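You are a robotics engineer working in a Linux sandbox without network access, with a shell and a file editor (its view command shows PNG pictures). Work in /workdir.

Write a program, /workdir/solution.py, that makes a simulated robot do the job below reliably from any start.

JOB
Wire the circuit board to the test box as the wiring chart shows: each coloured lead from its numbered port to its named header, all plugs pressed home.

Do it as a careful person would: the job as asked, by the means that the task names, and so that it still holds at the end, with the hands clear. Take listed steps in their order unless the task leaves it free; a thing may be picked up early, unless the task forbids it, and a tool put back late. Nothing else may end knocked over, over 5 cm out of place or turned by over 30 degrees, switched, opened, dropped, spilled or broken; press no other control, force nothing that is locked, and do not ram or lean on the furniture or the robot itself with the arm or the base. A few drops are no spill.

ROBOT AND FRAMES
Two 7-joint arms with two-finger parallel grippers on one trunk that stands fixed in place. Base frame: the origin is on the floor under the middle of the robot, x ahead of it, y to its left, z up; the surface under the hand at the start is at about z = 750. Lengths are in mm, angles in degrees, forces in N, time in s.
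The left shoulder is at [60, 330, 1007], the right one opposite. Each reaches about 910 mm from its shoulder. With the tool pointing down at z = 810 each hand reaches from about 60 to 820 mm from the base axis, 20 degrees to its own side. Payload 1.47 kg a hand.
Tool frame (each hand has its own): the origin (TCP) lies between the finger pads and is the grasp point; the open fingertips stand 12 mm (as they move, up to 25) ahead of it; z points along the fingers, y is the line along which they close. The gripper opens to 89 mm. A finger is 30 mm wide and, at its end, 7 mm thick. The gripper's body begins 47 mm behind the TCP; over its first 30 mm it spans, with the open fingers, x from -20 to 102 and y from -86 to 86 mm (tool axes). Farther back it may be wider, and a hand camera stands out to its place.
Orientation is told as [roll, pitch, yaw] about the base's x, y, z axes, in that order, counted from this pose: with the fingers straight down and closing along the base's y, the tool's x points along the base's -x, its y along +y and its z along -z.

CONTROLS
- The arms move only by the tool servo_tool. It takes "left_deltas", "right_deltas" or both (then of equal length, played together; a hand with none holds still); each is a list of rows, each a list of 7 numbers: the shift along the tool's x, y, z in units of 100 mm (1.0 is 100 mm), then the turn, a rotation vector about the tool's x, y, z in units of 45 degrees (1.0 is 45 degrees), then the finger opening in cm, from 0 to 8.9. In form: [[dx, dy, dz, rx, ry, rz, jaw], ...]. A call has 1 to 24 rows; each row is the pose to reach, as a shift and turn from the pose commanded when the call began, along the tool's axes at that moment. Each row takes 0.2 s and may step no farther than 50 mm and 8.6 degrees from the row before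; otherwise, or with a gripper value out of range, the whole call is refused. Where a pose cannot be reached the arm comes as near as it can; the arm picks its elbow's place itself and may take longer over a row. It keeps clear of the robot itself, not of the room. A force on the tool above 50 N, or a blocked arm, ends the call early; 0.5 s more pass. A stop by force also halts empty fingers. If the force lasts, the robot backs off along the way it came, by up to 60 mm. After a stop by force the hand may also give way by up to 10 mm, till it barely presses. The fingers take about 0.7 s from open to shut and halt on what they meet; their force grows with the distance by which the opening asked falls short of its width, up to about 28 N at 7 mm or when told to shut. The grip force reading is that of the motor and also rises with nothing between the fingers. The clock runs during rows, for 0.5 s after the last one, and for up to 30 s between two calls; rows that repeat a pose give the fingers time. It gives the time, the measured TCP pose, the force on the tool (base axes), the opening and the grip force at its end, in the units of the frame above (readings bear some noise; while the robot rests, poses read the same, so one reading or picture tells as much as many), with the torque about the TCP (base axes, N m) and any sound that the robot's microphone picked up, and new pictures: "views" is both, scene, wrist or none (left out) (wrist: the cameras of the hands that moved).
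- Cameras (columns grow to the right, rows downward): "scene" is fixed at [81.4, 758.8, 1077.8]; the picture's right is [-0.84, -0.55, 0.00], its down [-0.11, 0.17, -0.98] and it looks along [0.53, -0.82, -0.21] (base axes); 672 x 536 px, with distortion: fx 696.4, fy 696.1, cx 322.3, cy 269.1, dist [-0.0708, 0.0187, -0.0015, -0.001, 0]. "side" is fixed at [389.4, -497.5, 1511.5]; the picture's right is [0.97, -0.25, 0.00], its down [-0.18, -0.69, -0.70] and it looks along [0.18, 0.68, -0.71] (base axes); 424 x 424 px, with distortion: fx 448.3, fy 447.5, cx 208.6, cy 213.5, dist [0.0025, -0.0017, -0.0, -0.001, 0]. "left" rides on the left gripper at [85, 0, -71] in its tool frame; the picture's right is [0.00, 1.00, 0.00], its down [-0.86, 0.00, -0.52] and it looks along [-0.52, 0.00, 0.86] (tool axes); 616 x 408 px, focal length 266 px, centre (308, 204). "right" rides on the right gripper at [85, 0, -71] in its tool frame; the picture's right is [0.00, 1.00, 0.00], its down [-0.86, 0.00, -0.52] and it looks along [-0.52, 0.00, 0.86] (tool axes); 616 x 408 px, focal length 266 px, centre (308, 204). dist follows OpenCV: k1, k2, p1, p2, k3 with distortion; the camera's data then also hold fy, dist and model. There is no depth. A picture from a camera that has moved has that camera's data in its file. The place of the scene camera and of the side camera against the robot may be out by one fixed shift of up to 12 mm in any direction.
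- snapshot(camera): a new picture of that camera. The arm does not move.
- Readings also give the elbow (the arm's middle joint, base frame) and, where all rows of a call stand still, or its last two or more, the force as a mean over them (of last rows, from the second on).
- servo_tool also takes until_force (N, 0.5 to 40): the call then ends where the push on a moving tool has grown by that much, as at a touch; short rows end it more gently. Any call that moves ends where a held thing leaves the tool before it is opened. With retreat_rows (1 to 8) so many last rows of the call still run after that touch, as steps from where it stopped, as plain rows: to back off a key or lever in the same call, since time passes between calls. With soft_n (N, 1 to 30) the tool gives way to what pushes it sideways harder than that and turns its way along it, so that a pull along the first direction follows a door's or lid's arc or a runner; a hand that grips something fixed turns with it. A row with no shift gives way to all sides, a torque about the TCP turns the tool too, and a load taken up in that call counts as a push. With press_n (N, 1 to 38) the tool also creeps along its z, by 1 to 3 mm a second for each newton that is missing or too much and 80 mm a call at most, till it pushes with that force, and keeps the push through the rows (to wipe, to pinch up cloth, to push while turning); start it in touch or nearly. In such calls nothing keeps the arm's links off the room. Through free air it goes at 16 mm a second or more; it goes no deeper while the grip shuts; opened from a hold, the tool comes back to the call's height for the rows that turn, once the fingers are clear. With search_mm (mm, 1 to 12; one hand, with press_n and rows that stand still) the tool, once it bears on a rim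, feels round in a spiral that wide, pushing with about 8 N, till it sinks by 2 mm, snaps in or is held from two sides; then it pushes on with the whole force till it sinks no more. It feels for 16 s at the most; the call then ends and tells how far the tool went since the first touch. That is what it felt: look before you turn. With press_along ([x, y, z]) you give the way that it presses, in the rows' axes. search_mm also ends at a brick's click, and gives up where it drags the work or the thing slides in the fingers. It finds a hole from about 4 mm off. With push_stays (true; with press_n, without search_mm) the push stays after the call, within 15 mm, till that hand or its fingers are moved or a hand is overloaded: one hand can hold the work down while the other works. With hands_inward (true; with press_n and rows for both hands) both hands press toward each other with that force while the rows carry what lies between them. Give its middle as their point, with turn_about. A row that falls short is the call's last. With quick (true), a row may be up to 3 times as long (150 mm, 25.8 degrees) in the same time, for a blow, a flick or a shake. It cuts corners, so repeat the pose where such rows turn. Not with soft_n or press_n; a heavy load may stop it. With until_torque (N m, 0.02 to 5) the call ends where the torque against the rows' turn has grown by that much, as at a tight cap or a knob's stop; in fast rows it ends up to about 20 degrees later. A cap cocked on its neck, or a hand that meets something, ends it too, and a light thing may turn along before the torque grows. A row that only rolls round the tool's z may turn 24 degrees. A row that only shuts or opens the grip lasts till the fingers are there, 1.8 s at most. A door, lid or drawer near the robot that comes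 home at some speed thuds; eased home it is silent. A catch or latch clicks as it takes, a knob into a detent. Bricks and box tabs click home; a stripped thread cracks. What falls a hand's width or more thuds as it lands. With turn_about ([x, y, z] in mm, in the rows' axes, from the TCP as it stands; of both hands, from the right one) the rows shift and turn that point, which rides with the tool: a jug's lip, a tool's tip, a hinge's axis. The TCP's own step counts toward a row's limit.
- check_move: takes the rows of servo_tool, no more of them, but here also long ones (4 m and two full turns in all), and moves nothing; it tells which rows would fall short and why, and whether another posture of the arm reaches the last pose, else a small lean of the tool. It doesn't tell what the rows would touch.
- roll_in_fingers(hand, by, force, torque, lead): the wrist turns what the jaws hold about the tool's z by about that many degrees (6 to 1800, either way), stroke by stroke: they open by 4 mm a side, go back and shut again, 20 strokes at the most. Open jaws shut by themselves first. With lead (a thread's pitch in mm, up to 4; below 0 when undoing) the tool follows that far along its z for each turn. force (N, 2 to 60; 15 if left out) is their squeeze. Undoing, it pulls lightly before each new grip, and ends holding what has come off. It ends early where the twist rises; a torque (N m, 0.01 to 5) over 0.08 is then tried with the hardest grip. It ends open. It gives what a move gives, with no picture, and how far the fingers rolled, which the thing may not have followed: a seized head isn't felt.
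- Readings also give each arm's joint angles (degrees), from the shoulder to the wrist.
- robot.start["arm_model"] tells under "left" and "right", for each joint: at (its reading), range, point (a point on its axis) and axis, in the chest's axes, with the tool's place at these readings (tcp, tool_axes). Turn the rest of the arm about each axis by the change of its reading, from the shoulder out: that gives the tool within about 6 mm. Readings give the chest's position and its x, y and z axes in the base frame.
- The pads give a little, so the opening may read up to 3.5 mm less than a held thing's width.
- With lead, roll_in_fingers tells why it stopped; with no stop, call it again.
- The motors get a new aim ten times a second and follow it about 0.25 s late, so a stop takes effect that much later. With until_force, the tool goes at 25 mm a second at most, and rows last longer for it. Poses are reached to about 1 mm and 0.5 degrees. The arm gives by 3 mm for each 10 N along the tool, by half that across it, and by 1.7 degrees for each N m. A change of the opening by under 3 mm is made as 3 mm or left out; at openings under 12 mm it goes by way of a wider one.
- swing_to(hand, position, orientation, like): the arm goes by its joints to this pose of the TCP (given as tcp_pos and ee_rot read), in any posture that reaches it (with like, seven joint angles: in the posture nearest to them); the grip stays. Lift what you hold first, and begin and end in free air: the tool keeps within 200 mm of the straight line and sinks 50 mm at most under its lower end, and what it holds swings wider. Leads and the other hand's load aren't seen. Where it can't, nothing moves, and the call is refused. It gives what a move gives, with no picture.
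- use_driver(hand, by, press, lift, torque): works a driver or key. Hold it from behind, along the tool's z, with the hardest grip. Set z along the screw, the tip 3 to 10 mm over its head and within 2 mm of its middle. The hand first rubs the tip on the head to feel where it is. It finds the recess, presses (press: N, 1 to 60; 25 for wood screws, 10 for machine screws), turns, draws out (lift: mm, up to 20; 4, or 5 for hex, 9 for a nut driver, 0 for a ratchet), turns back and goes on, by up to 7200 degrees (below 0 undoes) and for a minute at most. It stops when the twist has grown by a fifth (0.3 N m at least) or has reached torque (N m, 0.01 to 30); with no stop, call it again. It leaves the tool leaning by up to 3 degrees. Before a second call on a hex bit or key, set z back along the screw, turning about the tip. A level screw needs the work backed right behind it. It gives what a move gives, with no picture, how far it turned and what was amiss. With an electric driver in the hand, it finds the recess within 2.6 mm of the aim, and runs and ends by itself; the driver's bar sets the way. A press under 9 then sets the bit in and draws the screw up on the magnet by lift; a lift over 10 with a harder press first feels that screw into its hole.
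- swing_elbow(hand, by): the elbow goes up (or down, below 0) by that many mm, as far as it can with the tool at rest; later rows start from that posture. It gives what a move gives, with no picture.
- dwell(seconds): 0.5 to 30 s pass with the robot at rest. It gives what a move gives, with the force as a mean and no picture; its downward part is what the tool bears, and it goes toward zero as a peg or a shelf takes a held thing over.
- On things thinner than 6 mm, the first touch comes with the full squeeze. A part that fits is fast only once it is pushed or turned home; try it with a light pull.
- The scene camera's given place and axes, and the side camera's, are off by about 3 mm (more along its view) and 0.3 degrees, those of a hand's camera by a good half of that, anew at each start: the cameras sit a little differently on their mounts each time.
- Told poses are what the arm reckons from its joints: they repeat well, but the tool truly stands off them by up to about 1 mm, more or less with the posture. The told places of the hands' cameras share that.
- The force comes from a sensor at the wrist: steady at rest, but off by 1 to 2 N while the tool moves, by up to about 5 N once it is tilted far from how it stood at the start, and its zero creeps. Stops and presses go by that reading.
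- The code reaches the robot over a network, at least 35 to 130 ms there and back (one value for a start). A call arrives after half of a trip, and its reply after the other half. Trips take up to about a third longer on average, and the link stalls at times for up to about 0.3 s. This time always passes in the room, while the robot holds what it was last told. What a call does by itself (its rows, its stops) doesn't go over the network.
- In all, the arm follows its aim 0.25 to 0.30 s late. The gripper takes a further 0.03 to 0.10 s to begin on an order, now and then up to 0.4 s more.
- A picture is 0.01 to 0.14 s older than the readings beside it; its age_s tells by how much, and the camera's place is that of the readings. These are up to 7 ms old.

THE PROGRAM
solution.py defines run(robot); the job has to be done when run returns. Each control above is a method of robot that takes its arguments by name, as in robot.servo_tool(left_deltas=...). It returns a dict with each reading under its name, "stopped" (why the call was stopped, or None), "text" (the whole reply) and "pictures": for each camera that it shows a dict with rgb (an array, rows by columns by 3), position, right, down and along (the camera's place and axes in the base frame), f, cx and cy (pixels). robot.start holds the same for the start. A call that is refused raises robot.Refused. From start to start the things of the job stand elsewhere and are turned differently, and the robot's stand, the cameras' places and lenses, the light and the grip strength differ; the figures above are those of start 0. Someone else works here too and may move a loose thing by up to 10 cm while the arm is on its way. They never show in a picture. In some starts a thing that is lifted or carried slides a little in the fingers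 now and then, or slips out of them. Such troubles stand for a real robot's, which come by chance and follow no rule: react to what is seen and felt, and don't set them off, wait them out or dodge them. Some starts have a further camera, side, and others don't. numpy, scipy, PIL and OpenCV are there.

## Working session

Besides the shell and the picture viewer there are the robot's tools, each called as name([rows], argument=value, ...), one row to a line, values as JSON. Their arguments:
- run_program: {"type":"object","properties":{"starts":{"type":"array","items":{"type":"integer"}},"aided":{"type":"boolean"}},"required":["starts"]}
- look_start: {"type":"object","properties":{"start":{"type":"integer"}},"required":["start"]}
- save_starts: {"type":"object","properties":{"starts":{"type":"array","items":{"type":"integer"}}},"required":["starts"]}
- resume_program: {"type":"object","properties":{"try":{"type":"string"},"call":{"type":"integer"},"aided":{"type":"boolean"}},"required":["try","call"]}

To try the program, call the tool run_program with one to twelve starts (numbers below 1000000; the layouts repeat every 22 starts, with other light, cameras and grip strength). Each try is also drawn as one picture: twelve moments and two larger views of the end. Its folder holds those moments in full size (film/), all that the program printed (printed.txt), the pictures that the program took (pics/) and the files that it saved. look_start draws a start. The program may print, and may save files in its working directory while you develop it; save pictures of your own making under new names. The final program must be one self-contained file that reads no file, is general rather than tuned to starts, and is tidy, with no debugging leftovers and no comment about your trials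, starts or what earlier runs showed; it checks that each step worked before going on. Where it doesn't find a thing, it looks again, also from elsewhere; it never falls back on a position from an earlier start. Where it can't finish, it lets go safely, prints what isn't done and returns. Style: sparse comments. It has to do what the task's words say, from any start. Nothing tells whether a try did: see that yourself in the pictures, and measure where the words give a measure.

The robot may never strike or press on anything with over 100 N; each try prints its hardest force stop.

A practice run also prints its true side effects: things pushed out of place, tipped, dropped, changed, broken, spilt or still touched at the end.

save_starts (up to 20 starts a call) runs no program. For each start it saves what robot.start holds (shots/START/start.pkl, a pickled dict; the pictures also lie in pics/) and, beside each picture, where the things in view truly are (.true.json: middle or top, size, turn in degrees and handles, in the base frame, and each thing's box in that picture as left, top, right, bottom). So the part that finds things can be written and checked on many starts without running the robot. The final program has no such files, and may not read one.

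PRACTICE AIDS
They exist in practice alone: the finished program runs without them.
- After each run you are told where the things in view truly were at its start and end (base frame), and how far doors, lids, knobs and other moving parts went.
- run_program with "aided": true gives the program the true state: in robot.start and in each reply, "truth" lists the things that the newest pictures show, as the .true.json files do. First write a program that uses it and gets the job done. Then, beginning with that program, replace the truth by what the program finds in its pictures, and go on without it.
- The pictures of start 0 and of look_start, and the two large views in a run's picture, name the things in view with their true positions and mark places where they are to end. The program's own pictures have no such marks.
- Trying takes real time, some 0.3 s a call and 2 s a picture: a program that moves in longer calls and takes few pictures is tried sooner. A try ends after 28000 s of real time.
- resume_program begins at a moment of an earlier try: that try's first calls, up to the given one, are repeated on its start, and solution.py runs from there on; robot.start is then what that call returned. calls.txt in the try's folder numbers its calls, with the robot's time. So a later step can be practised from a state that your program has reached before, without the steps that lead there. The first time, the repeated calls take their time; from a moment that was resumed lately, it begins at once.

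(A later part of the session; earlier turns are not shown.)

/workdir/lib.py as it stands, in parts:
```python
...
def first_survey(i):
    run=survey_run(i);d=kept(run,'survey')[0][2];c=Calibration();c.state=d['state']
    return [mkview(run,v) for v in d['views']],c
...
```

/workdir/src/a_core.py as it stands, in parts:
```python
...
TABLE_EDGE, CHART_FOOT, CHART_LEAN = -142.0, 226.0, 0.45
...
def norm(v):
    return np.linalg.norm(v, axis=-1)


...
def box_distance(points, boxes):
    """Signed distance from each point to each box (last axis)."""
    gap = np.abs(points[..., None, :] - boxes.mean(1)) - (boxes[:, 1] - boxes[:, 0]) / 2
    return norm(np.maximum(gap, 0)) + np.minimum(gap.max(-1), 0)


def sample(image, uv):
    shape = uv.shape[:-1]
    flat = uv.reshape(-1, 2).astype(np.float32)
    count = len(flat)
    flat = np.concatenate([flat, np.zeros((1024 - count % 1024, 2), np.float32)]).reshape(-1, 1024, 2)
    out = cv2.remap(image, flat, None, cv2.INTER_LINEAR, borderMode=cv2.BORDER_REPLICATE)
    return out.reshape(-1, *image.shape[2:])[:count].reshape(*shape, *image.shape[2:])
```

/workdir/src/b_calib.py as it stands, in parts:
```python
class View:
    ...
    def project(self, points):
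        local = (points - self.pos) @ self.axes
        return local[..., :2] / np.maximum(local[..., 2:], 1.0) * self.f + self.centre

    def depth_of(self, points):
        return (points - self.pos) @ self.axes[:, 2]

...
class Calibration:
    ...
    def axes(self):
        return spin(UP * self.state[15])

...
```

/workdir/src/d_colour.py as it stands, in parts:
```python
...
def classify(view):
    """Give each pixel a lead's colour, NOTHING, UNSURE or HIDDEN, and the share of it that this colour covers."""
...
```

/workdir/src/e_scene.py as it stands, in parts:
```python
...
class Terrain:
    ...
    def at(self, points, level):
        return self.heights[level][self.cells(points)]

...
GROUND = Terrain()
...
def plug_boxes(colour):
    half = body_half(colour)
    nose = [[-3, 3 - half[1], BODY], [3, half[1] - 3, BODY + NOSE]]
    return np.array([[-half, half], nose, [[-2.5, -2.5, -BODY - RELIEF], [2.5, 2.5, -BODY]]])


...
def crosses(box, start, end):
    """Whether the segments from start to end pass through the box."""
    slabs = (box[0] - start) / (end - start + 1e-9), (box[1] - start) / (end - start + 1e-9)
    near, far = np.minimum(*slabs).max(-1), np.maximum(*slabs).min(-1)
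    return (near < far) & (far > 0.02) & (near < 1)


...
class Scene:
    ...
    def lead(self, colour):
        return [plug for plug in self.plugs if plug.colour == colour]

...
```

```bash
cd /workdir; cat src/e_scene.py
```

```text
def carve(views, low, high, cell=2.0):
    """Points of this region that the views agree on, with their colours and scores."""
    xs, ys, zs = (np.arange(a, b, cell) for a, b in zip(low, high))
    codes = np.zeros(256, np.uint32)
    codes[:HIDDEN] = 16 ** np.arange(HIDDEN, dtype=np.uint32)
    layers = []
    for view in views:
        classify(view)
        labels = view.labels.copy()
        rim = grow(labels < NOTHING, 1) & ((labels == NOTHING) | (labels == UNSURE))
        labels[rim] = UNSURE
        rise = np.clip(view.pos[2] + view.depth * ray_slope(view), 0, 255)
        layers.append(np.dstack([labels, rise.astype(np.uint8)]))
    found = []
    for z in zs:
        tally = np.zeros((len(xs), len(ys)), np.uint32)
        for view, layer in zip(views, layers):
            if view.pos[2] < z + 30:
                continue
            K = np.array([[view.f, 0, view.centre[0]], [0, view.f, view.centre[1]], [0, 0, 1]])
            H = K @ view.axes.T @ np.stack([EY * cell, EX * cell, [xs[0], ys[0], z] - view.pos], 1)
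            seen = cv2.warpPerspective(layer, H, (len(ys), len(xs)), borderValue=(HIDDEN, 0),
                                       flags=cv2.INTER_NEAREST | cv2.WARP_INVERSE_MAP)
            tally += codes[seen[..., 0]] * (seen[..., 1] <= z + 1)
        i, j = np.nonzero(tally & 0xEEEEEE)
        votes = (tally[i, j, None] >> (4 * np.arange(8, dtype=np.uint32))) & 15
        colour, yes = votes[:, :6].argmax(1), votes[:, :6].max(1).astype(float)
        rest = votes.sum(1) - yes - votes[:, NOTHING]
        score = yes - 1.6 * votes[:, NOTHING] - 0.35 * rest
        ok = score >= np.where(colour == WHITE, 2.2, 1.6)
        found.append(np.column_stack([xs[i], ys[j], np.full(len(i), z), colour, score])[ok])
    found = np.concatenate(found)
    points = found[:, :3]
    outside = (points[:, 2] > GROUND.at(points, 0) - 0.5) & (points[:, 0] < CHART_FOOT + 8 + CHART_LEAN * points[:, 2])
    found = found[outside]
    points, colours, scores = found[:, :3], found[:, 3].astype(int), found[:, 4]
    foremost = np.zeros(len(points))
    for view in views:
        u, v = np.clip(view.project(points).round().astype(int), 0, np.array(view.labels.shape[::-1]) - 1).T
        own = view.labels[v, u] == colours
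        best = np.zeros(view.labels.shape, np.float32)
        np.maximum.at(best, (v[own], u[own]), scores[own])
        foremost += own & (scores >= 0.66 * cv2.dilate(best, np.ones((3, 3)))[v, u])
    keep = foremost >= 2
    return points[keep], colours[keep], scores[keep]


def ray_slope(view):
    rows, cols = view.rgb.shape[:2]
    return ((np.arange(cols) - view.centre[0]) * view.axes[2, 0]
            + (np.arange(rows)[:, None] - view.centre[1]) * view.axes[2, 1]) / view.f + view.axes[2, 2]


def bench_heights():
    x, y = np.arange(-400, 500)[:, None], np.arange(-600, 600)
    height = np.where(np.abs(y) < 260, np.clip((x - CHART_FOOT) / CHART_LEAN, 0, 300), 0).astype(np.float32)
    height[x[:, 0] < TABLE_EDGE - 6] = -200
    height[:, np.abs(y) > 405] = 110
    for box in PART_BOXES:
        inside = (x >= box[0, 0]) & (x <= box[1, 0]) & (y >= box[0, 1]) & (y <= box[1, 1])
        height[inside] = np.maximum(height[inside], box[1, 2])
    return height


class Terrain:
    """Heights of the bench and of some plugs round a place, widened by several margins."""
    BENCH, CORNER = bench_heights(), np.array([-400, -600])
    MARGINS = (0, 1, 2, 4, 8)

    def __init__(self, plugs=(), middle=(50, 0), reach=600):
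        first = np.maximum(np.round(middle[:2]).astype(int) - reach - self.CORNER, 0)
        self.low = first + self.CORNER
        self.heights = [self.BENCH[first[0]:first[0] + 2 * reach, first[1]:first[1] + 2 * reach].copy()]
        for plug in plugs:
            if np.abs(plug.pos[:2] - middle[:2]).max() < reach - 25:
                points = plug.solid()
                np.maximum.at(self.heights[0], self.cells(points), points[:, 2])
        self.heights += [cv2.dilate(self.heights[0], cv2.getStructuringElement(cv2.MORPH_ELLIPSE, (2 * m + 1,) * 2))
                         for m in self.MARGINS[1:]]

    def cells(self, points):
        index = np.clip((points[..., :2] - self.low + 0.5).astype(int), 0, np.array(self.heights[0].shape) - 1)
        return index[..., 0], index[..., 1]

    def at(self, points, level):
        return self.heights[level][self.cells(points)]

    def room(self, points):
        """Per set of points (last but one axis): its least height over the terrain, for each margin."""
        cells = self.cells(points)
        return np.stack([(points[..., 2] - height[cells]).min(-1) for height in self.heights], -1)


GROUND = Terrain()


def lattice(box, pitch):
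    spans = [np.linspace(a, b, max(2, math.ceil((b - a) / pitch) + 1)) for a, b in zip(*box)]
    return np.stack(np.meshgrid(*spans, indexing='ij'), -1).reshape(-1, 3)


def body_half(colour):
    return np.array([THICK / 2, WIDTH[colour] / 2, BODY])


def plug_boxes(colour):
    half = body_half(colour)
    nose = [[-3, 3 - half[1], BODY], [3, half[1] - 3, BODY + NOSE]]
    return np.array([[-half, half], nose, [[-2.5, -2.5, -BODY - RELIEF], [2.5, 2.5, -BODY]]])


def skin(box, pitch):
    points = lattice(box, pitch)
    return points[box_distance(points, box[None])[:, 0] > -1e-6]


@functools.cache
def plug_skin(colour):
    return np.concatenate([skin(box, 0.7) for box in plug_boxes(colour)])


@dataclass(eq=False)
class Plug:
    colour: int
    pos: np.ndarray
    axes: np.ndarray
    fit: float = 0.0
    gain: float = 0.0
    doubt: float = 0.0
    socket: Socket = None

    def solid(self):
        return plug_skin(self.colour) @ self.axes.T + self.pos

    def distance(self, points):
        return box_distance((points - self.pos) @ self.axes, plug_boxes(self.colour)).min(-1)

    def along(self, distance):
        return self.pos + self.axes[:, 2] * distance


def box_edges(box, count):
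    middle, half = box.mean(0), (box[1] - box[0]) / 2
    rows = []
    for axis, s1, s2 in itertools.product(range(3), (1, -1), (1, -1)):
        along, n1, n2 = np.roll(np.eye(3), -axis, 0) * [[1], [s1], [s2]]
        rows += [[middle + half * (along * t + n1 + n2), along, n1, n2]
                 for t in np.linspace(-1, 1, 2 * count + 1)[1::2]]
    return np.float32(rows).transpose(1, 0, 2)


def box_faces(box, count):
    """Points on a box's faces, their normals and the area that each stands for."""
    middle, half = box.mean(0), (box[1] - box[0]) / 2
    spots = np.linspace(-1, 1, 2 * count + 1)[1::2]
    points, normals, areas = [], [], []
    for axis, side, a, b in itertools.product(range(3), (1, -1), spots, spots):
        normal, e1, e2 = np.roll(np.eye(3), -axis, 0)
        points.append(middle + half * (normal * side + e1 * a + e2 * b))
        normals.append(normal * side)
        areas.append(4 * (half @ e1) * (half @ e2) / count ** 2)
    return np.array(points), np.array(normals), np.array(areas)


def crosses(box, start, end):
    """Whether the segments from start to end pass through the box."""
    slabs = (box[0] - start) / (end - start + 1e-9), (box[1] - start) / (end - start + 1e-9)
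    near, far = np.minimum(*slabs).max(-1), np.maximum(*slabs).min(-1)
    return (near < far) & (far > 0.02) & (near < 1)


def sinking(points):
    """How deep each point lies in the table or fixture, and the way out."""
    offset = points[..., None, :] - SOLIDS.mean(1)
    gap = np.abs(offset) - (SOLIDS[:, 1] - SOLIDS[:, 0]) / 2
    part = gap.max(-1).argmin(-1)[..., None, None]
    gap, offset = (np.take_along_axis(a, part, -2)[..., 0, :] for a in (gap, offset))
    return np.maximum(-gap.max(-1), 0), np.eye(3)[gap.argmax(-1)] * np.sign(offset)


class Patches:
    """What several views show round one place, resampled to one scale and stacked for batched lookups."""

    def __init__(self, views, colour, middle, scale=1.4):
        self.size = size = int(76 * scale)
        self.boxes = plug_boxes(colour)
        self.hull = np.concatenate([corners(self.boxes[0]), corners(self.boxes[1])[1::2]])
        regions, pictures, matrices, cameras, weights = [], [], [], [], []
        for view in views:
            depth, uv = view.depth_of(middle), view.project(middle)
            if depth < 40 or (uv < -10).any() or (uv > np.array(view.rgb.shape[1::-1]) + 10).any():
                continue
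            classify(view)
            zoom = scale * depth / view.f
            M = np.diag([zoom, zoom, 1.0])
            M[:2, 2] = size / 2 - zoom * uv
            if colour not in view.evidence:
                view.evidence[colour] = evidence(view, colour).astype(np.float16)
            clear = np.isin(view.labels, (colour, NOTHING, UNSURE, WHITE))
            layers = (view.evidence[colour], view.light, view.depth, view.bare & ~view.hidden, view.rgb, clear)
            patch = np.dstack([cv2.warpAffine(layer.astype(np.float32), M[:2], (size, size)) for layer in layers])
            patch[[0, -1]] = patch[:, [0, -1]] = 0
            K = np.array([[view.f, 0, view.centre[0]], [0, view.f, view.centre[1]], [0, 0, 1]])
            regions.append(patch[..., :4])
            pictures.append(patch[..., 4:])
            matrices.append(M @ K @ view.axes.T)
            cameras.append(view.pos)
            weights.append(min(2.5, 300 / depth))
        self.count = len(cameras)
        if self.count:
            self.regions, self.pictures = np.concatenate(regions), np.concatenate(pictures)
            self.pictures[..., :3] = np.sqrt(self.pictures[..., :3] + 10)
            self.soft = self.regions.copy()
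            self.soft[..., 0] = cv2.GaussianBlur(self.regions[..., 0], (0, 0), scale * 0.9)
            self.matrices, self.cameras = np.float32(matrices), np.float32(cameras)
            self.weights = np.array(weights)[:, None, None]

    def pixels(self, points):
        """Stacked pixel and depth for points whose first axis runs over the views."""
        rays = points.reshape(len(points), -1, 3).astype(np.float32) - self.cameras[:, None]
        local = rays @ self.matrices.transpose(0, 2, 1)
        uv = np.clip(local[..., :2] / local[..., 2:], 0, self.size - 1)
        uv[..., 1] += np.arange(self.count)[:, None] * self.size
        shape = (self.count, *points.shape[1:-1])
        return uv.reshape(*shape, 2), local[..., 2].reshape(shape)

    def look(self, points, pos, axes, image):
        """Evidence, brightness, visibility and bareness at plug points, for each view and pose."""
        uv, depth = self.pixels((points @ axes.transpose(0, 2, 1) + pos[:, None])[None])
        values = sample(image, uv)
        values[..., 2] = values[..., 2] > depth - 4
        return values * values[..., 2:3]

    def eyes(self, pos, axes):
        return np.einsum('vhi,hij->vhj', self.cameras[:, None] - pos, axes)[:, :, None].astype(np.float32)

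    def edges(self, edges, eye):
        """Per edge point: on how many visible faces it lies, its outward normal across the ray, its length seen."""
        points, along, n1, n2 = edges
        faces = (((eye - points) * n1).sum(-1) > 0).astype(int) + (((eye - points) * n2).sum(-1) > 0)
        normal = np.cross(unit(eye - points), along)
        length = norm(normal)
        normal *= (np.where((normal * (n1 + n2)).sum(-1) < 0, -1, 1) / (length + 1e-6))[..., None]
        return faces, normal, length

    def shift(self, pos, axes, points, normal, weight, push, hold):
        """One least-squares step of each pose; hold(pos, axes) gives further rows, weights and pushes."""
        J = np.concatenate([normal, np.cross(points, normal) / 12], -1)
        seen = [np.moveaxis(a, 0, 1).reshape(len(pos), -1, *a.shape[3:]) for a in (J, weight * self.weights, push)]
        J, weight, push = (np.concatenate(pair, 1) for pair in zip(seen, hold(pos, axes)))
        Jt = (J * weight[..., None]).transpose(0, 2, 1)
        step = np.linalg.solve(Jt @ J + 0.4 * np.eye(6), Jt @ push[..., None])[..., 0]
        return pos + np.einsum('hij,hj->hi', axes, step[:, :3]), axes @ spin(step[:, 3:] / 12)

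    def resting(self, pos, axes):
        depth, out = sinking(self.hull @ axes.transpose(0, 2, 1) + pos[:, None])
        out = out @ axes
        return np.concatenate([out, np.cross(self.hull, out) / 12], -1), (depth > 0) * 6.0, np.minimum(depth, 3)

    def settle(self, pos, axes, strides, nosed=True, hold=None):
        """Move the bodies until their outlines lie on the colour's border."""
        edges = box_edges(self.boxes[0], 2)
        for stride in strides:
            values, eye = self.look(edges[0], pos, axes, self.soft), self.eyes(pos, axes)
            faces, normal, length = self.edges(edges, eye)
            weight = (faces == 1) * length * values[..., 2]
            if nosed:
                weight *= ~crosses(self.boxes[1] + [[-1], [1]], edges[0], eye)
            pos, axes = self.shift(pos, axes, edges[0], normal, weight, values[..., 0] * stride,
                                   hold or self.resting)
        return pos, axes

    def polish(self, pos, axes, reaches, hold=None):
        """Move the plugs onto the nearest sharp edges; also gives how strong these are."""
        body, nose = box_edges(self.boxes[0], 3), box_edges(self.boxes[1], 2)
        nose = nose[:, nose[0, :, 2] > BODY + 0.1]
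        edges = np.concatenate([body, nose], 1)
        points, is_nose = edges[0], np.arange(edges.shape[1]) >= body.shape[1]
        for reach in reaches:
            eye = self.eyes(pos, axes)
            faces, normal, length = self.edges(edges, eye)
            covered = np.where(is_nose, crosses(self.boxes[0], points, eye) | (faces == 2),
                               crosses(self.boxes[1], points, eye) | crosses(self.boxes[2], points, eye))
            steps = np.arange(-reach - 0.8, reach + 0.81, 0.4, dtype=np.float32)
            line = points[:, None] + normal[..., None, :] * steps[:, None]
            line = line.reshape(self.count, len(pos), -1, 3) @ axes.transpose(0, 2, 1) + pos[:, None]
            values = sample(self.pictures, self.pixels(line)[0]).reshape(*faces.shape, len(steps), 4)
            slope = norm(values[..., 4:, :3] - values[..., :-4, :3])
            near = slope * np.exp(-0.5 * (steps[2:-2] / reach) ** 2)
            sharp = (near / (near.max(-1, keepdims=True) + 1e-6)) ** 6 + 1e-9
            offset = (sharp * slope ** 2 * steps[2:-2]).sum(-1) / ((sharp * slope ** 2).sum(-1) + 1e-9)
            weight = (faces > 0) * ~covered * length * (values[..., 3].min(-1) > 0.5)
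            weight *= self.look(points, pos, axes, self.regions)[..., 2]
            strength = np.minimum(slope[..., slope.shape[-1] // 2] / 2.5, 1)
            trust = np.minimum(near.max(-1) / 2, 1) ** 2 / (1 + (offset / (0.6 * reach)) ** 2)
            pos, axes = self.shift(pos, axes, points, normal, weight * trust, offset * 1.3, hold or self.resting)
        return pos, axes, ((strength - 0.3) * weight * self.weights).sum((0, 2))

    def rate(self, pos, axes):
        """Per pose: the area of matching colour that it explains, and the share of its body that matches."""
        eye = self.eyes(pos, axes)
        parts = []
        for k, count in enumerate((5, 2, 2)):
            points, normals, areas = box_faces(self.boxes[k], count)
            area = np.maximum((unit(eye - points) * normals).sum(-1), 0) * areas * self.weights
            parts.append((area * ~crosses(self.boxes[0 if k else 1], points, eye),
                          self.look(points, pos, axes, self.regions)))
        (body, on_body), (nose, on_nose), (relief, on_relief) = parts
        explained = (body * on_body[..., 0]).sum((0, 2))
        dark = np.clip((0.8 - on_nose[..., 1]) * 5, -1, 1) * on_nose[..., 3] - np.maximum(on_nose[..., 0], 0)
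        gain = explained + (nose * dark).sum((0, 2)) * 0.7 + (relief * (on_relief[..., 0] + 0.3)).sum((0, 2))
        tail = -UP * (BODY + RELIEF + np.array([[1.5], [4]]))
        gain += (self.look(tail, pos, axes, self.regions)[..., 0] * self.weights).sum((0, 2)) * 6
        sunk = sinking(self.hull @ axes.transpose(0, 2, 1) + pos[:, None])[0].max(1)
        gain -= np.maximum(sunk - 1, 0) * 12 * self.weights.sum()
        return gain, explained / ((body * np.abs(on_body[..., 0])).sum((0, 2)) + 150)


SOLIDS = np.concatenate([[[[TABLE_EDGE, -500, -50], [500, 500, 0]]],
                         [[[*box[0, :2], -50], box[1]] for box in PART_BOXES[:4]]])
FLIPS = spin(np.array([[0, 0, 0], [np.pi, 0, 0], [np.pi / 2, 0, 0], [-np.pi / 2, 0, 0]]))
STARTS = np.array([turn(UP, yaw) @ turn(EY, tilt) @ turn(UP, roll)
                   for tilt, yaws, rolls in ((90, range(0, 180, 30), (0, 90)), (50, range(0, 360, 60), (0, 90)),
                                             (0, range(0, 180, 45), (0,)))
                   for yaw in yaws for roll in rolls])


def unlike(axes, other, degrees):
    return ((between(axes[:, :, 2], other[:, 2]) > degrees)
            | (np.abs(axes[:, :, 1] @ other[:, 1]) < math.cos(math.radians(degrees))))


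def best_few(pos, axes, gain, count):
    chosen, gain = [], gain.copy()
    while len(chosen) < count and gain.max() > -np.inf:
        k = gain.argmax()
        chosen.append(k)
        gain[~unlike(axes, axes[k], 12) & (norm(pos - pos[k]) < 3)] = -np.inf
    return pos[chosen], axes[chosen]


def fit_plug(views, colour, seed, known=None):
    """The plug pose near seed that explains the views best; doubt tells how near an unlike pose comes."""
    patches = Patches(views, colour, seed)
    if patches.count < 2:
        return None
    pos, axes = patches.settle(np.tile(seed, (len(STARTS), 1)), STARTS, (4, 4, 4, 3, 3), nosed=False)
    pos, axes = np.repeat(pos, 2, 0), (axes[:, None] @ FLIPS[:2]).reshape(-1, 3, 3)
    pos, axes = best_few(pos, axes, patches.rate(pos, axes)[0], 6)
    variants = np.concatenate([FLIPS, FLIPS[:2] @ turn(UP, 90)])
    pos, axes = np.repeat(pos, len(variants), 0), (axes[:, None] @ variants).reshape(-1, 3, 3)
    pos, axes = patches.settle(pos, axes, (3, 3, 3, 2, 2, 2, 1.5))
    pos, axes = best_few(pos, axes, patches.rate(pos, axes)[0], 7)
    if known:
        pos, axes = np.concatenate([pos, [known.pos]]), np.concatenate([axes, [known.axes]])
    pos, axes, sharpness = patches.polish(pos, axes, (2.4, 2, 1.6, 1.2, 1.2, 0.8))
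    gain, fit = patches.rate(pos, axes)
    gain += 5 * sharpness
    k = gain.argmax()
    rival = max(gain[unlike(axes, axes[k], 30)], default=0)
    return Plug(colour, pos[k], axes[k], fit[k], gain[k] / patches.weights.sum(), rival / max(gain[k], 1))


def lumps(points, count):
    """Middles of the thickest spots in a cloud of 2 mm cells."""
    if len(points) < 60:
        return []
    tree = cKDTree(points)
    probes = points[::max(1, len(points) // 2500)]
    bulk = tree.query_ball_point(probes, 7.5, return_length=True).astype(float)
    seeds = []
    while len(seeds) < count and bulk.max() > 75:
        seed = probes[bulk.argmax()]
        for _ in range(2):
            seed = points[tree.query_ball_point(seed, 11)].mean(0)
        seeds.append(seed)
        bulk[(norm(probes - seed) < 16) | (np.arange(len(bulk)) == bulk.argmax())] = 0
    return seeds


def seated_plug(socket, side=1):
    return Plug(socket.colour, socket.mouth + UP * BODY, frame(socket.wide * side, -UP), socket=socket)


def is_seated(plug, socket):
    offset = plug.pos - seated_plug(socket).pos
    return (norm(offset[:2]) < 2.5 and abs(offset[2]) < 2.2 and between(plug.axes[:, 2], -UP) < 9
            and abs(plug.axes[:, 1] @ socket.wide) > 0.97)


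def find_plugs(views, colour, points, seated):
    """Both plugs of a lead, as far as they show; seated lists the sockets that should hold one."""
    plugs = []
    for socket in seated:
        plug = seated_plug(socket)
        patches = Patches(views, colour, plug.pos)
        if patches.count < 2:
            plugs.append(plug)
            continue
        pos, axes, _ = patches.polish(plug.pos[None], plug.axes[None], (2, 1.6, 1.2, 1.2))
        gain, fit = patches.rate(pos, axes)
        seen = Plug(colour, pos[0], axes[0], fit[0], gain[0] / patches.weights.sum(), socket=socket)
        log('   seated?', socket.name, seen.pos - plug.pos, between(seen.axes[:, 2], -UP), seen.fit, seen.gain)  # dev
        if seen.fit > 0.3 and is_seated(seen, socket):
            plugs.append(seen)
    loose = []
    for plug in plugs:
        points = points[plug.distance(points) > 4]
    for seed in lumps(points, 4 - len(plugs)) if len(plugs) < 2 else ():
        if any(plug.distance(seed) < 3 for plug in loose):
            continue
        plug = fit_plug(views, colour, seed)
        if plug and plug.fit > 0.35 and plug.gain > 90:
            loose.append(plug)
    for plug in sorted(loose, key=lambda p: -p.gain * p.fit):
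        if len(plugs) < 2 and all(norm(plug.pos - other.pos) > 11 for other in plugs):
            plug.socket = next((s for s in SOCKETS if s.colour == colour and is_seated(plug, s)), None)
            plugs.append(plug)
    return plugs


def centre_line(points, scores):
    """A cord's cloud thinned to points some 3 mm apart on its middle, without stray bits."""
    if len(points) < 10:
        return np.zeros((0, 3))
    tree = cKDTree(points)
    line = points[np.unique(np.floor(points / 3.5), axis=0, return_index=True)[1]]
    for _ in range(2):
        distance, index = tree.query(line, min(48, len(points)))
        weight = np.exp(-0.5 * (distance / 3) ** 2) * scores[index] ** 2 + 1e-9
        line = (points[index] * weight[..., None]).sum(1) / weight.sum(1, keepdims=True)
    tree, free = cKDTree(line), np.ones(len(line), bool)
    for k in np.argsort(-weight.sum(1)):
        if free[k]:
            free[tree.query_ball_point(line[k], 2.6)] = False
            free[k] = True
    line = line[free]
    groups = csgraph.connected_components(links(line, 9))[1]
    return line[np.bincount(groups)[groups] >= 5]


def links(points, reach):
    i, j = cKDTree(points).query_pairs(reach, output_type='ndarray').T
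    return csr_matrix((norm(points[i] - points[j]) + 1e-3, (i, j)), shape=(len(points),) * 2)


class Scene:
    """The plugs and cords that a set of views shows."""

    def __init__(self, views, seated):
        self.views = views
        points, colours, scores = carve(views, (-180, -340, 1), (260, 350, 200))
        self.plugs = [plug for c in range(6)
                      for plug in find_plugs(views, c, points[colours == c], [s for s in seated if s.colour == c])]
        self.cords = []
        for c in range(6):
            keep = colours == c
            for plug in self.lead(c):
                keep[keep] = box_distance((points[keep] - plug.pos) @ plug.axes, plug_boxes(c)[:1])[:, 0] > 4.5
            self.cords.append(centre_line(points[keep], scores[keep]))

    def lead(self, colour):
        return [plug for plug in self.plugs if plug.colour == colour]

    def cords_near(self, place, reach):
        points = np.concatenate(self.cords)
        colours = np.repeat(np.arange(6), [len(cord) for cord in self.cords])
        near = norm(points - place) < reach
        return points[near], colours[near]

    def terrain(self, place, without=None):
        return Terrain([plug for plug in self.plugs if plug is not without], place, 200)
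```

```bash
cd /workdir; cat x1.py spy.py build.py lib.py t4.py t6.py
```

```text
SURVEY = ((-170, 130, 270, 42, 10), (-20, 250, 300, 25, 22), (70, 125, 300, 18, 10), (210, 140, 300, 3, 8))
def park(rig,hand):
    return rig.calibration.to_fixture(np.array([330,SIDE[hand]*440,1080.]),tool_pose(180))
def survey(rig):
    views=[];left=[]
    def shoot(goals):
        why=rig.play({h:rig.route(h,[g]) for h,g in goals.items()},hold=1,look=True)
        for h,g in goals.items():
            v=rig.view(h);s=rig.calibration.register(v);views.append(v)
            log(h,why,s,rig.pose(h)[0]-g[0],np.degrees(rig.angles(h)))
    for x,y,z,pitch,roll in SURVEY:
        goals={h:camera_at((x,SIDE[h]*y,z),turn(EX,-SIDE[h]*roll)@tool_pose(180,pitch)) for h in HANDS}
        ok={h:g for h,g in goals.items() if np.isfinite(rig.reach_cost(h,*g)[0])}
        left+=[(OTHER[h],g) for h,g in goals.items() if h not in ok]
        if ok: shoot(ok)
    for h,g in left[::-1]:
        if np.isfinite(rig.reach_cost(h,*g)[0]):
            if norm(rig.pose(OTHER[h])[0]-park(rig,OTHER[h])[0])>20: rig.move(OTHER[h],park(rig,OTHER[h]))
            shoot({h:g})
    return views
def run(robot):
    rig=Rig(robot)
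    views=[rig.view(h) for h in HANDS]
    rig.jaw={h:0 for h in HANDS}
    mid=np.mean([rig.pose(h)[0][1] for h in HANDS])
    rig.play({h:rig.route(h,[(np.array([420,mid+SIDE[h]*190,1060]),tool_pose(180,38))]) for h in HANDS},hold=1,look=True)
    views+=[rig.view(h) for h in HANDS]
    rig.calibration=calibrate(views[::-1])
    log(rig.calibration.state)
    V=survey(rig)
    c=rig.calibration
    log(c.state[:3],c.state[3:6]*57.3,c.state[6:9],c.state[9:12]*57.3,c.state[12:]*[1,1,1,57.3],np.sqrt(np.diag(c.cov)))
    keep('survey',dict(views=V,first=views,state=c.state))
import pickle, traceback
np.set_printoptions(precision=1, suppress=True, linewidth=220)
_run = run
SPY = {'n': 0, 't': 0}
def log(*a):
    a = [round(float(x), 2) if isinstance(x, (float, np.floating)) else x for x in a]
    print(f"[{SPY['n']} t={SPY['t']:.0f} r={time.time() - SPY['t0']:.0f} c={time.process_time():.0f}]", *a, file=SPY['log'], flush=True)
def keep(tag, obj):
    def strip(o):
        if isinstance(o, View):
            return {k: v for k, v in o.__dict__.items() if k in ('hand', 'f', 'centre', 'pos', 'axes', 'grippers', 'limbs', 'file', 'told_pos', 'told_axes', 'reading')}
        if isinstance(o, Socket): return o.name
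        if isinstance(o, (list, tuple)): return [strip(x) for x in o]
        if isinstance(o, dict): return {strip(k): strip(v) for k, v in o.items()}
        if hasattr(o, '__dataclass_fields__'): return {k: strip(v) for k, v in o.__dict__.items()}
        return o
    with open('keep.pkl', 'ab') as f: pickle.dump((tag, SPY['n'], strip(obj)), f)
_vinit = View.__init__
def _vi(self, picture, hand, reading):
    _vinit(self, picture, hand, reading); self.file = picture.get('file', '000_' + hand)
View.__init__ = _vi
class Spy:
    def __init__(self, robot):
        self._r = robot; self.start = robot.start; self.Refused = robot.Refused
    def __getattr__(self, name):
        f = getattr(self._r, name)
        def call(**kw):
            SPY['n'] += 1
            r = f(**kw)
            SPY['t'] = r.get('t', SPY['t'])
            for c, p in (r.get('pictures') or {}).items(): p['file'] = f"{SPY['n']:03d}_{c}"
            with open('calls.pkl', 'ab') as o:
                pickle.dump((SPY['n'], name, kw, {**r, 'pictures': {c: {k: v for k, v in p.items() if k != 'rgb'} for c, p in (r.get('pictures') or {}).items()}}), o)
            return r
        return call
def run(robot):
    SPY['log'] = open('log.txt', 'w'); SPY['t0'] = time.time()
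    with open('calls.pkl', 'wb') as o: pickle.dump((0, 'start', {}, {**robot.start, 'pictures': {c: {k: v for k, v in p.items() if k != 'rgb'} for c, p in robot.start['pictures'].items()}}), o)
    try:
        _run(Spy(robot))
    except Exception:
        log(traceback.format_exc()); print(traceback.format_exc()[-300:])
    import resource
    log('end', resource.getrusage(resource.RUSAGE_SELF).ru_maxrss // 1024, 'MB')
import glob,sys,re
def source(extra=(),final=False):
    s='\n\n'.join(open(f).read().rstrip('\n')+'\n' for f in sorted(glob.glob('/workdir/src/*.py'))+list(extra))
    if final: return ''.join(l for l in s.splitlines(True) if not l.rstrip().endswith('# dev'))
    return s+'\n\n'+open('/workdir/spy.py').read()
if __name__=='__main__':
    a=sys.argv[1:]
    open('/workdir/solution.py','w').write(source([x for x in a if x!='final'],'final' in a))
import glob,pickle,json,os,sys
for _f in sorted(glob.glob('/workdir/src/*.py')): exec(compile(open(_f).read(),_f,'exec'))
from mont import mont
np.set_printoptions(precision=2,suppress=True,linewidth=200)
_idx={}
def pic_index(run):
    if run not in _idx:
        L=[]
        for f in glob.glob(f'{run}/pics/*_left.json')+glob.glob(f'{run}/pics/*_right.json'):
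            L.append((int(os.path.basename(f).split('_')[0]),np.array(json.load(open(f))['position'],float),f[:-5]+'.png'))
        _idx[run]=sorted(L,key=lambda x:x[0])
    return _idx[run]
def pic_file(run,tag,pos):
    n=int(tag.split('_')[0]);c=[x for x in pic_index(run) if norm(x[1]-pos)<0.051]
    if len(c)>1:
        same=[k for k,_,_,r in calls(run) for p in r['pictures'].values() if norm(np.array(p['position'])-pos)<0.051]
        if n in same and len(same)==len(c): return c[same.index(n)][2]
    return c[-1][2]
def stream(f):
    out=[]
    with open(f,'rb') as o:
        while True:
            try: out.append(pickle.load(o))
            except EOFError: return out
_calls={}
def calls(run):
    if run not in _calls: _calls[run]=stream(run+'/calls.pkl')
    return _calls[run]
def mkview(run,d):
    v=View.__new__(View);v.__dict__.update(d);v.labels=None;v.evidence={};v.path=pic_file(run,d['file'],d['told_pos']);v.rgb=cv2.imread(v.path)[:,:,::-1].copy();return v
def kept(run,tag=None): return [k for k in stream(run+'/keep.pkl') if tag is None or k[0]==tag]
def survey_run(i): return sorted(glob.glob(f'/workdir/runs/00[789]_start{i}'))[0]
def first_survey(i):
    run=survey_run(i);d=kept(run,'survey')[0][2];c=Calibration();c.state=d['state']
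    return [mkview(run,v) for v in d['views']],c
def truth(i,c):
    T={}
    for s in (i,i+22):
      for f in glob.glob(f'/workdir/shots/{s}/pics/*.true.json'):
        j=json.load(open(f)); j=j if isinstance(j,list) else j.get('things',j)
        for t in j:
            if 'plug' in t['name']: T[t['name'],tuple(t['centre'])]=t
    return [(COLOURS.index(t['name'].split()[0]),c.to_fixture(np.array(t['centre'],float))[0],t) for t in T.values()]
def crop(v,p,half=32,s=4,gamma=1.0):
    u=v.project(np.array(p,float));k=s*v.depth_of(np.array(p,float))/v.f;n=int(2*half*s)
    M=np.array([[k,0,n/2-k*u[0]],[0,k,n/2-k*u[1]]])
    im=cv2.warpAffine(v.rgb[...,::-1].copy(),M,(n,n),flags=cv2.INTER_CUBIC)
    if gamma!=1: im=(255*(im/255)**gamma).astype(np.uint8)
    return im,lambda X:(v.project(X)*k+M[:,2])
def draw_plug(im,f,P,col=(255,0,255),eye=None):
    for b in plug_boxes(P.colour):
        C=corners(b)@P.axes.T+P.pos;u=(f(C)*4).round().astype(int)
        for i in range(8):
            for k in(1,2,4):
                if i&k: continue
                if eye is not None:
                    e=(eye-P.pos)@P.axes;vis=[(e[a]>b[1,a]) if CORNERS[i][a] else (e[a]<b[0,a]) for a in range(3) if 4>>a!=k]
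                    if not any(vis): continue
                cv2.line(im,tuple(u[i]),tuple(u[i|k]),col,1,cv2.LINE_AA,2)
    return im
def show_plug(V,P,half=26,s=3.5,n=8,ev=False,gamma=1.0):
    out=[]
    for v in V[:n]:
        im,f=crop(v,P.pos,half,s,gamma)
        if ev:
            w=View.__new__(View);w.__dict__.update(v.__dict__);w.rgb=np.repeat((evidence(v,P.colour)*127+128).astype(np.uint8)[...,None],3,2);im=crop(w,P.pos,half,s)[0]
        out.append(draw_plug(im,f,P,eye=v.pos))
    return out+[out[0]*0]*(n-len(out))
def log(*a):
    if VERB[0]: print(*a)
def keep(*a): pass
VERB=[0]
PAL=np.array([[255,80,0],[0,0,255],[0,200,0],[255,255,255],[0,255,255],[0,140,255],[40,40,40],[130,60,130],[0,0,0]],np.uint8)
def top_map(plugs,cords,s=1.3):
    f=lambda X:np.stack([(340-X[...,1])*s,(260-X[...,0])*s],-1)
    im=np.full((int(440*s),int(680*s),3),70,np.uint8)
    for b in PART_BOXES: cv2.rectangle(im,tuple(f(b[0]).astype(int)),tuple(f(b[1]).astype(int)),(130,130,130),1)
    P=np.concatenate([np.c_[c,np.full(len(c),k)] for k,c in enumerate(cords)])
    for p in P[np.argsort(P[:,2])]: cv2.circle(im,tuple(f(p[:3]).round().astype(int)),1+int(p[2]/45),PAL[int(p[3])].tolist(),-1)
    for p in plugs: draw_plug(im,f,p,PAL[p.colour].tolist())
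    return im
def scene_of(plugs,cords):
    S=Scene.__new__(Scene);S.cords=cords;S.plugs=[Plug(**p) for p in plugs]
    for p in S.plugs: p.socket=next((s for s in SOCKETS if s.name==p.socket),None)
    return S
def first_scene(i): return scene_of(*pickle.load(open(f'/workdir/v/scene{i}.pkl','rb')))
from lib import *
def err(P,t,c):
    F=c.axes();a=F@P.axes;cen=P.along(0.5)
    tl=np.degrees(np.arccos(abs(a[2,2])));w=a[:,1] if abs(a[2,1])<.72 else a[:,0]
    return norm(cen-t[1]),tl-min(t[2].get('tilt',0),180-t[2].get('tilt',0)),(np.degrees(np.arctan2(w[1],w[0]))-t[2]['yaw']+45)%90-45
E=[]
for i in map(int,sys.argv[1:]):
    V,c=first_survey(i);T=truth(i,c);t=time.time()
    pts,col,sc=carve(V,(-170,-330,1),(250,340,110));t1=time.time()-t
    for k in range(6):
        Ps=[fit_plug(V,k,s) for s in lumps(pts[col==k],4)];Ps=[p for p in Ps if p]
        used=set()
        for tt in T:
            if tt[0]!=k: continue
            d=[norm(p.pos-tt[1]) for p in Ps]
            if not d or min(d)>12: print(i,COLOURS[k],'MISSED',tt[1]);continue
            used|={j for j in range(len(d)) if d[j]<12};P=max([p for p,x in zip(Ps,d) if x<12],key=lambda p:p.gain);e=err(P,tt,c);E.append((k,*e,P.fit,P.gain,P.doubt))
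            if e[0]>2 or abs(e[1])>10 or abs(e[2])>8: print(i,COLOURS[k],'BAD',tt[1],np.array(e),np.array([P.fit,P.gain,P.doubt]),tt[2].get('tilt'))
        for j,P in enumerate(Ps):
            if j not in used and k<5 and P.fit>.3: print(i,COLOURS[k],'extra',P.pos,np.array([P.fit,P.gain,P.doubt]))
    if i%8==0: print(i,len(pts),round(t1,1),round(time.time()-t-t1,1))
E=np.array(E)
for m in (E[:,0]!=WHITE,E[:,0]==WHITE): print(np.percentile(np.abs(E[m,1:]),[5,50,90,100],axis=0))
from lib import *
for i in map(int,sys.argv[1:]):
    V,c=first_survey(i);t=time.time();S=Scene(V,[]);S.views=None
    pickle.dump(([p.__dict__ for p in S.plugs],S.cords),open(f'v/scene{i}.pkl','wb'))
    print(i,[len(S.lead(k)) for k in range(6)],[len(x) for x in S.cords],round(time.time()-t,1))
```

```bash
cd /workdir; export OMP_NUM_THREADS=1 OPENBLAS_NUM_THREADS=1; cat mont.py; cat > t7.py <<'E'
from lib import *
V,c=first_survey(int(sys.argv[1]))
ims=[v.rgb[...,::-1] for v in V]
cv2.imwrite('v/a.png',np.vstack([np.hstack(ims[k:k+2]) for k in range(0,len(ims)//2*2,2)]))
E
python t7.py 3; ls old runs/005_start6 runs/006_start6
```

```text
import sys,cv2,numpy as np
def mont(files,cols,out,scale=1.0,labels=None):
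    ims=[cv2.imread(f) if isinstance(f,str) else f for f in files]
    ims=[cv2.resize(i,None,fx=scale,fy=scale,interpolation=cv2.INTER_CUBIC if scale>1 else cv2.INTER_AREA) for i in ims]
    h=max(i.shape[0] for i in ims);w=max(i.shape[1] for i in ims)
    rows=(len(ims)+cols-1)//cols
    M=np.zeros((rows*h,cols*w,3),np.uint8)
    for k,i in enumerate(ims):
        r,c=divmod(k,cols);M[r*h:r*h+i.shape[0],c*w:c*w+i.shape[1]]=i
        if labels: cv2.putText(M,str(labels[k]),(c*w+4,r*h+18),0,0.6,(0,0,255),2)
    cv2.imwrite(out,M)
old:
ba.py
base.py
e1.py
e2.py
e3.py
gm.py

runs/005_start6:
calls.txt
film
film.png
log.txt
pics
printed.txt
solution.py

runs/006_start6:
calls.txt
film
film.png
log.txt
pics
printed.txt
solution.py
```

View /workdir/v/a.png

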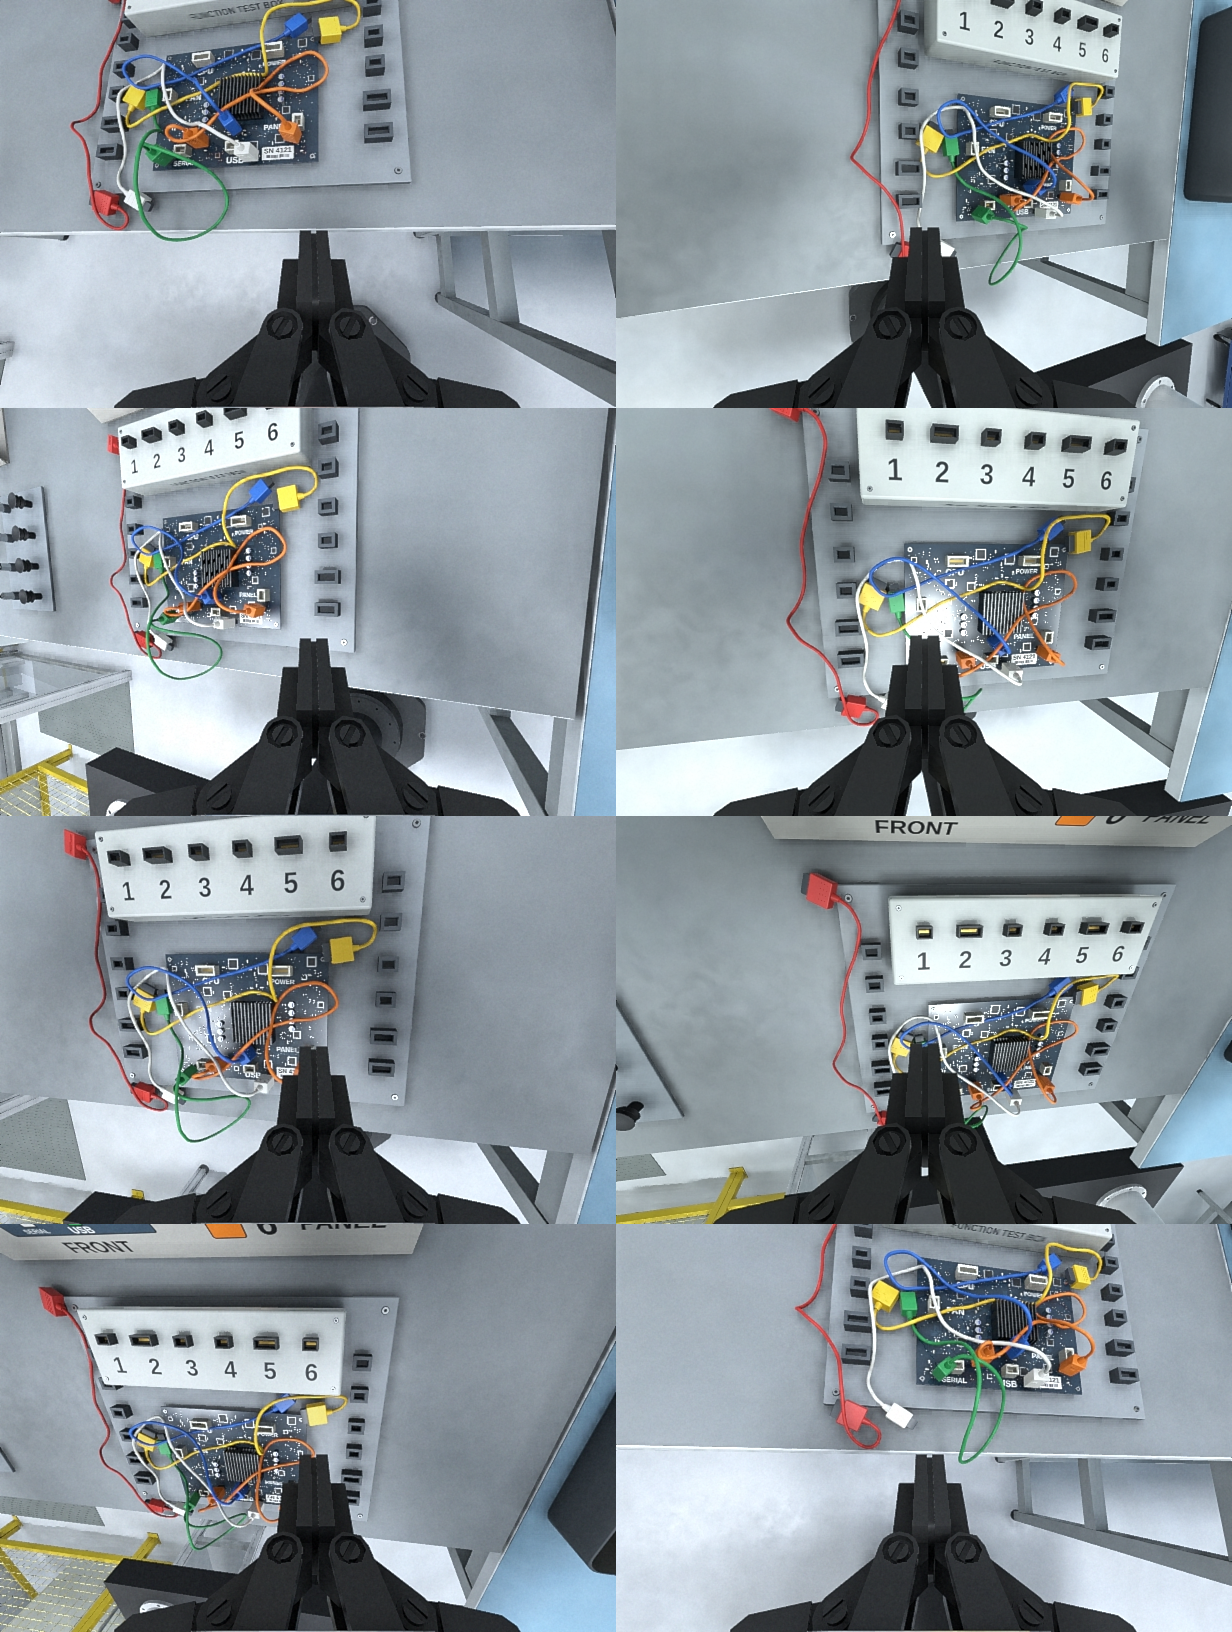

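```bash
cd /workdir; export OMP_NUM_THREADS=1 OPENBLAS_NUM_THREADS=1
python - <<'E'
import re
s=open('src/e_scene.py').read()
s=s.replace("""        rise = np.clip(view.pos[2] + view.depth * ray_slope(view), 0, 255)
        layers.append(""","""        labels[(view.ground == GROUNDS.index('chart')) & (labels < NOTHING) & chart_artwork(view)] = UNSURE
        rise = np.clip(view.pos[2] + view.depth * ray_slope(view), 0, 255)
        layers.append(""")
s=s.replace("""    outside = (points[:, 2] > GROUND.at(points, 0) - 0.5) & (points[:, 0] < CHART_FOOT + 8 + CHART_LEAN * points[:, 2])
    found = found[outside]
""","""    found = found[points[:, 2] > GROUND.at(points, 0) - 0.5]
""")
s=s.replace("""def ray_slope(view):""","""def chart_artwork(view):
    mask = np.zeros(view.rgb.shape[:2], np.uint8)
    sheet = np.array([[CHART_FOOT + CHART_LEAN * z, y, z] for y, z in ((-200, 25), (200, 25), (200, 260), (-200, 260))])
    if view.depth_of(sheet).min() > 5:
        cv2.fillConvexPoly(mask, view.project(sheet).round().astype(np.int32), 1)
    return mask > 0


def ray_slope(view):""")
s=s.replace("""            for plug in self.lead(c):
                keep[keep] = box_distance((points[keep] - plug.pos) @ plug.axes, plug_boxes(c)[:1])[:, 0] > 4.5
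""","""            keep[keep] = unexplained(points[keep], self.lead(c), views)
""")
s=s.replace("""def centre_line(points, scores):""","""def unexplained(points, plugs, views):
    \"\"\"Which points show their colour also where no plug's body lies on the line of sight.\"\"\"
    keep = np.ones(len(points), bool)
    for plug in plugs:
        near = np.nonzero(norm(points - plug.pos) < 50)[0]
        local, body = (points[near] - plug.pos) @ plug.axes, plug_boxes(plug.colour)[0] + [[-1.5], [1.5]]
        votes = np.zeros(len(near))
        for view in views:
            eye = (view.pos - plug.pos) @ plug.axes
            shows = sample((view.labels == plug.colour).astype(np.uint8), view.project(points[near]))
            votes += shows * ~crosses(body, eye, eye + (local - eye) * 2)
        keep[near] &= (votes >= 2) & (box_distance(local, body[None])[:, 0] > 1.5)
    return keep


def centre_line(points, scores):""")
open('src/e_scene.py','w').write(s)
E
cat > t8.py <<'E'
from lib import *
V,c=first_survey(3)
for v in V:
    classify(v);m=v.ground==GROUNDS.index('chart')
    vv,uu=np.nonzero(m&(v.labels<NOTHING))
    if len(uu)==0: continue
    rays=np.c_[(uu-v.centre[0])/v.f,(vv-v.centre[1])/v.f,np.ones(len(uu))]@v.axes.T
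    face=np.array([1,0,-CHART_LEAN]);t=(CHART_FOOT-v.pos@face)/(rays@face);P=v.pos+rays*t[:,None]
    for k in range(6):
        q=P[v.labels[vv,uu]==k]
        if len(q): print(v.pos,k,len(q),q.min(0),q.max(0))
    print(v.depth_of(np.array([[CHART_FOOT + CHART_LEAN * z, y, z] for y, z in ((-200, 25), (200, 25), (200, 260), (-200, 260))])))
E
python t8.py; cat old/e3.py | head -70
```

```text
[206.91 140.32 297.39] 5 327 [245.68 -33.89  43.72] [250.39  -2.75  54.2 ]
[266.04 216.44 -38.64  10.96]
[ 210.56 -138.38  300.7 ] 0 83 [251.6   25.26  56.88] [255.17 105.24  64.83]
[ 210.56 -138.38  300.7 ] 2 16 [254.42  80.46  63.16] [254.97  90.06  64.39]
[ 210.56 -138.38  300.7 ] 5 509 [246.04 -53.19  44.54] [252.84 -22.49  59.64]
[220.8  271.32  16.29 -34.23]
[-169.3   131.11  269.03] 1 2 [ -68.74  179.33 -654.98] [ -68.68  182.65 -654.85]
[-169.3   131.11  269.03] 2 132 [-109.85 -249.31 -746.34] [ -70.06 -165.91 -657.91]
[368.15 300.82  93.25 160.58]
def run(robot):
    b=Bot(robot); LOG=open('log.txt','w'); b.jaw={'left':34,'right':0}
    h='right'
    def L(n,r):
        tr=[(t['centre'],t['yaw'],t['tilt']) for t in r.get('truth',[]) if t['name']=='white plug'][:1]
        print(n,f"t={r['t']} p={r[h+'_tcp_pos']} r={r[h+'_ee_rot']} F={r[h+'_ft_force']} w={r[h+'_gripper_width']}",[e[:70] for e in extra(r) if 'allow' not in e],tr if r['pictures'] else '',round(time.time()-t0),file=LOG,flush=True)
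    t0=time.time()
    def rel(d,**k):
        R=b.pose(h)[1]; row=[*(R.T@np.array(d,float)/100),0,0,0,0]
        b.last=robot.servo_tool(right_deltas=[[float(x) for x in row]]*k.pop('n',2),**k); return b.last
    S=np.array([506.9,65.0,776.6])
    for yaw in (180,0):
        R=rpy_to_R([0,0,-yaw])
        if yaw==0:
            b.move(h,S+[0,0,100],rpy_to_R([0,0,-90]))
        b.move(h,S+[0,0,100],R)
        b.move(h,S+[0,0,52],R,step=15)
        L('above',b.move(h,S+[0,0,50],R,hold=1,views='wrist'))
        for k in range(8):
            L('in',rel([0,0,-2]))
        L('seated',rel([0,0,0],views='wrist'))
        for k in range(9):
            L('pull',rel([0,0,2]))
        L('out',b.move(h,S+[0,0,70],step=10,views='wrist'))
    for off in ([2,2],[-3,1]):
        L('above',b.move(h,S+[*off,50],R,hold=1,step=10,views='wrist'))
        L('search',b.move(h,hold=1,press_n=20,search_mm=5,views='wrist'))
        L('out',b.move(h,b.pose(h)[0]+[0,0,30],step=5,views='wrist'))
```

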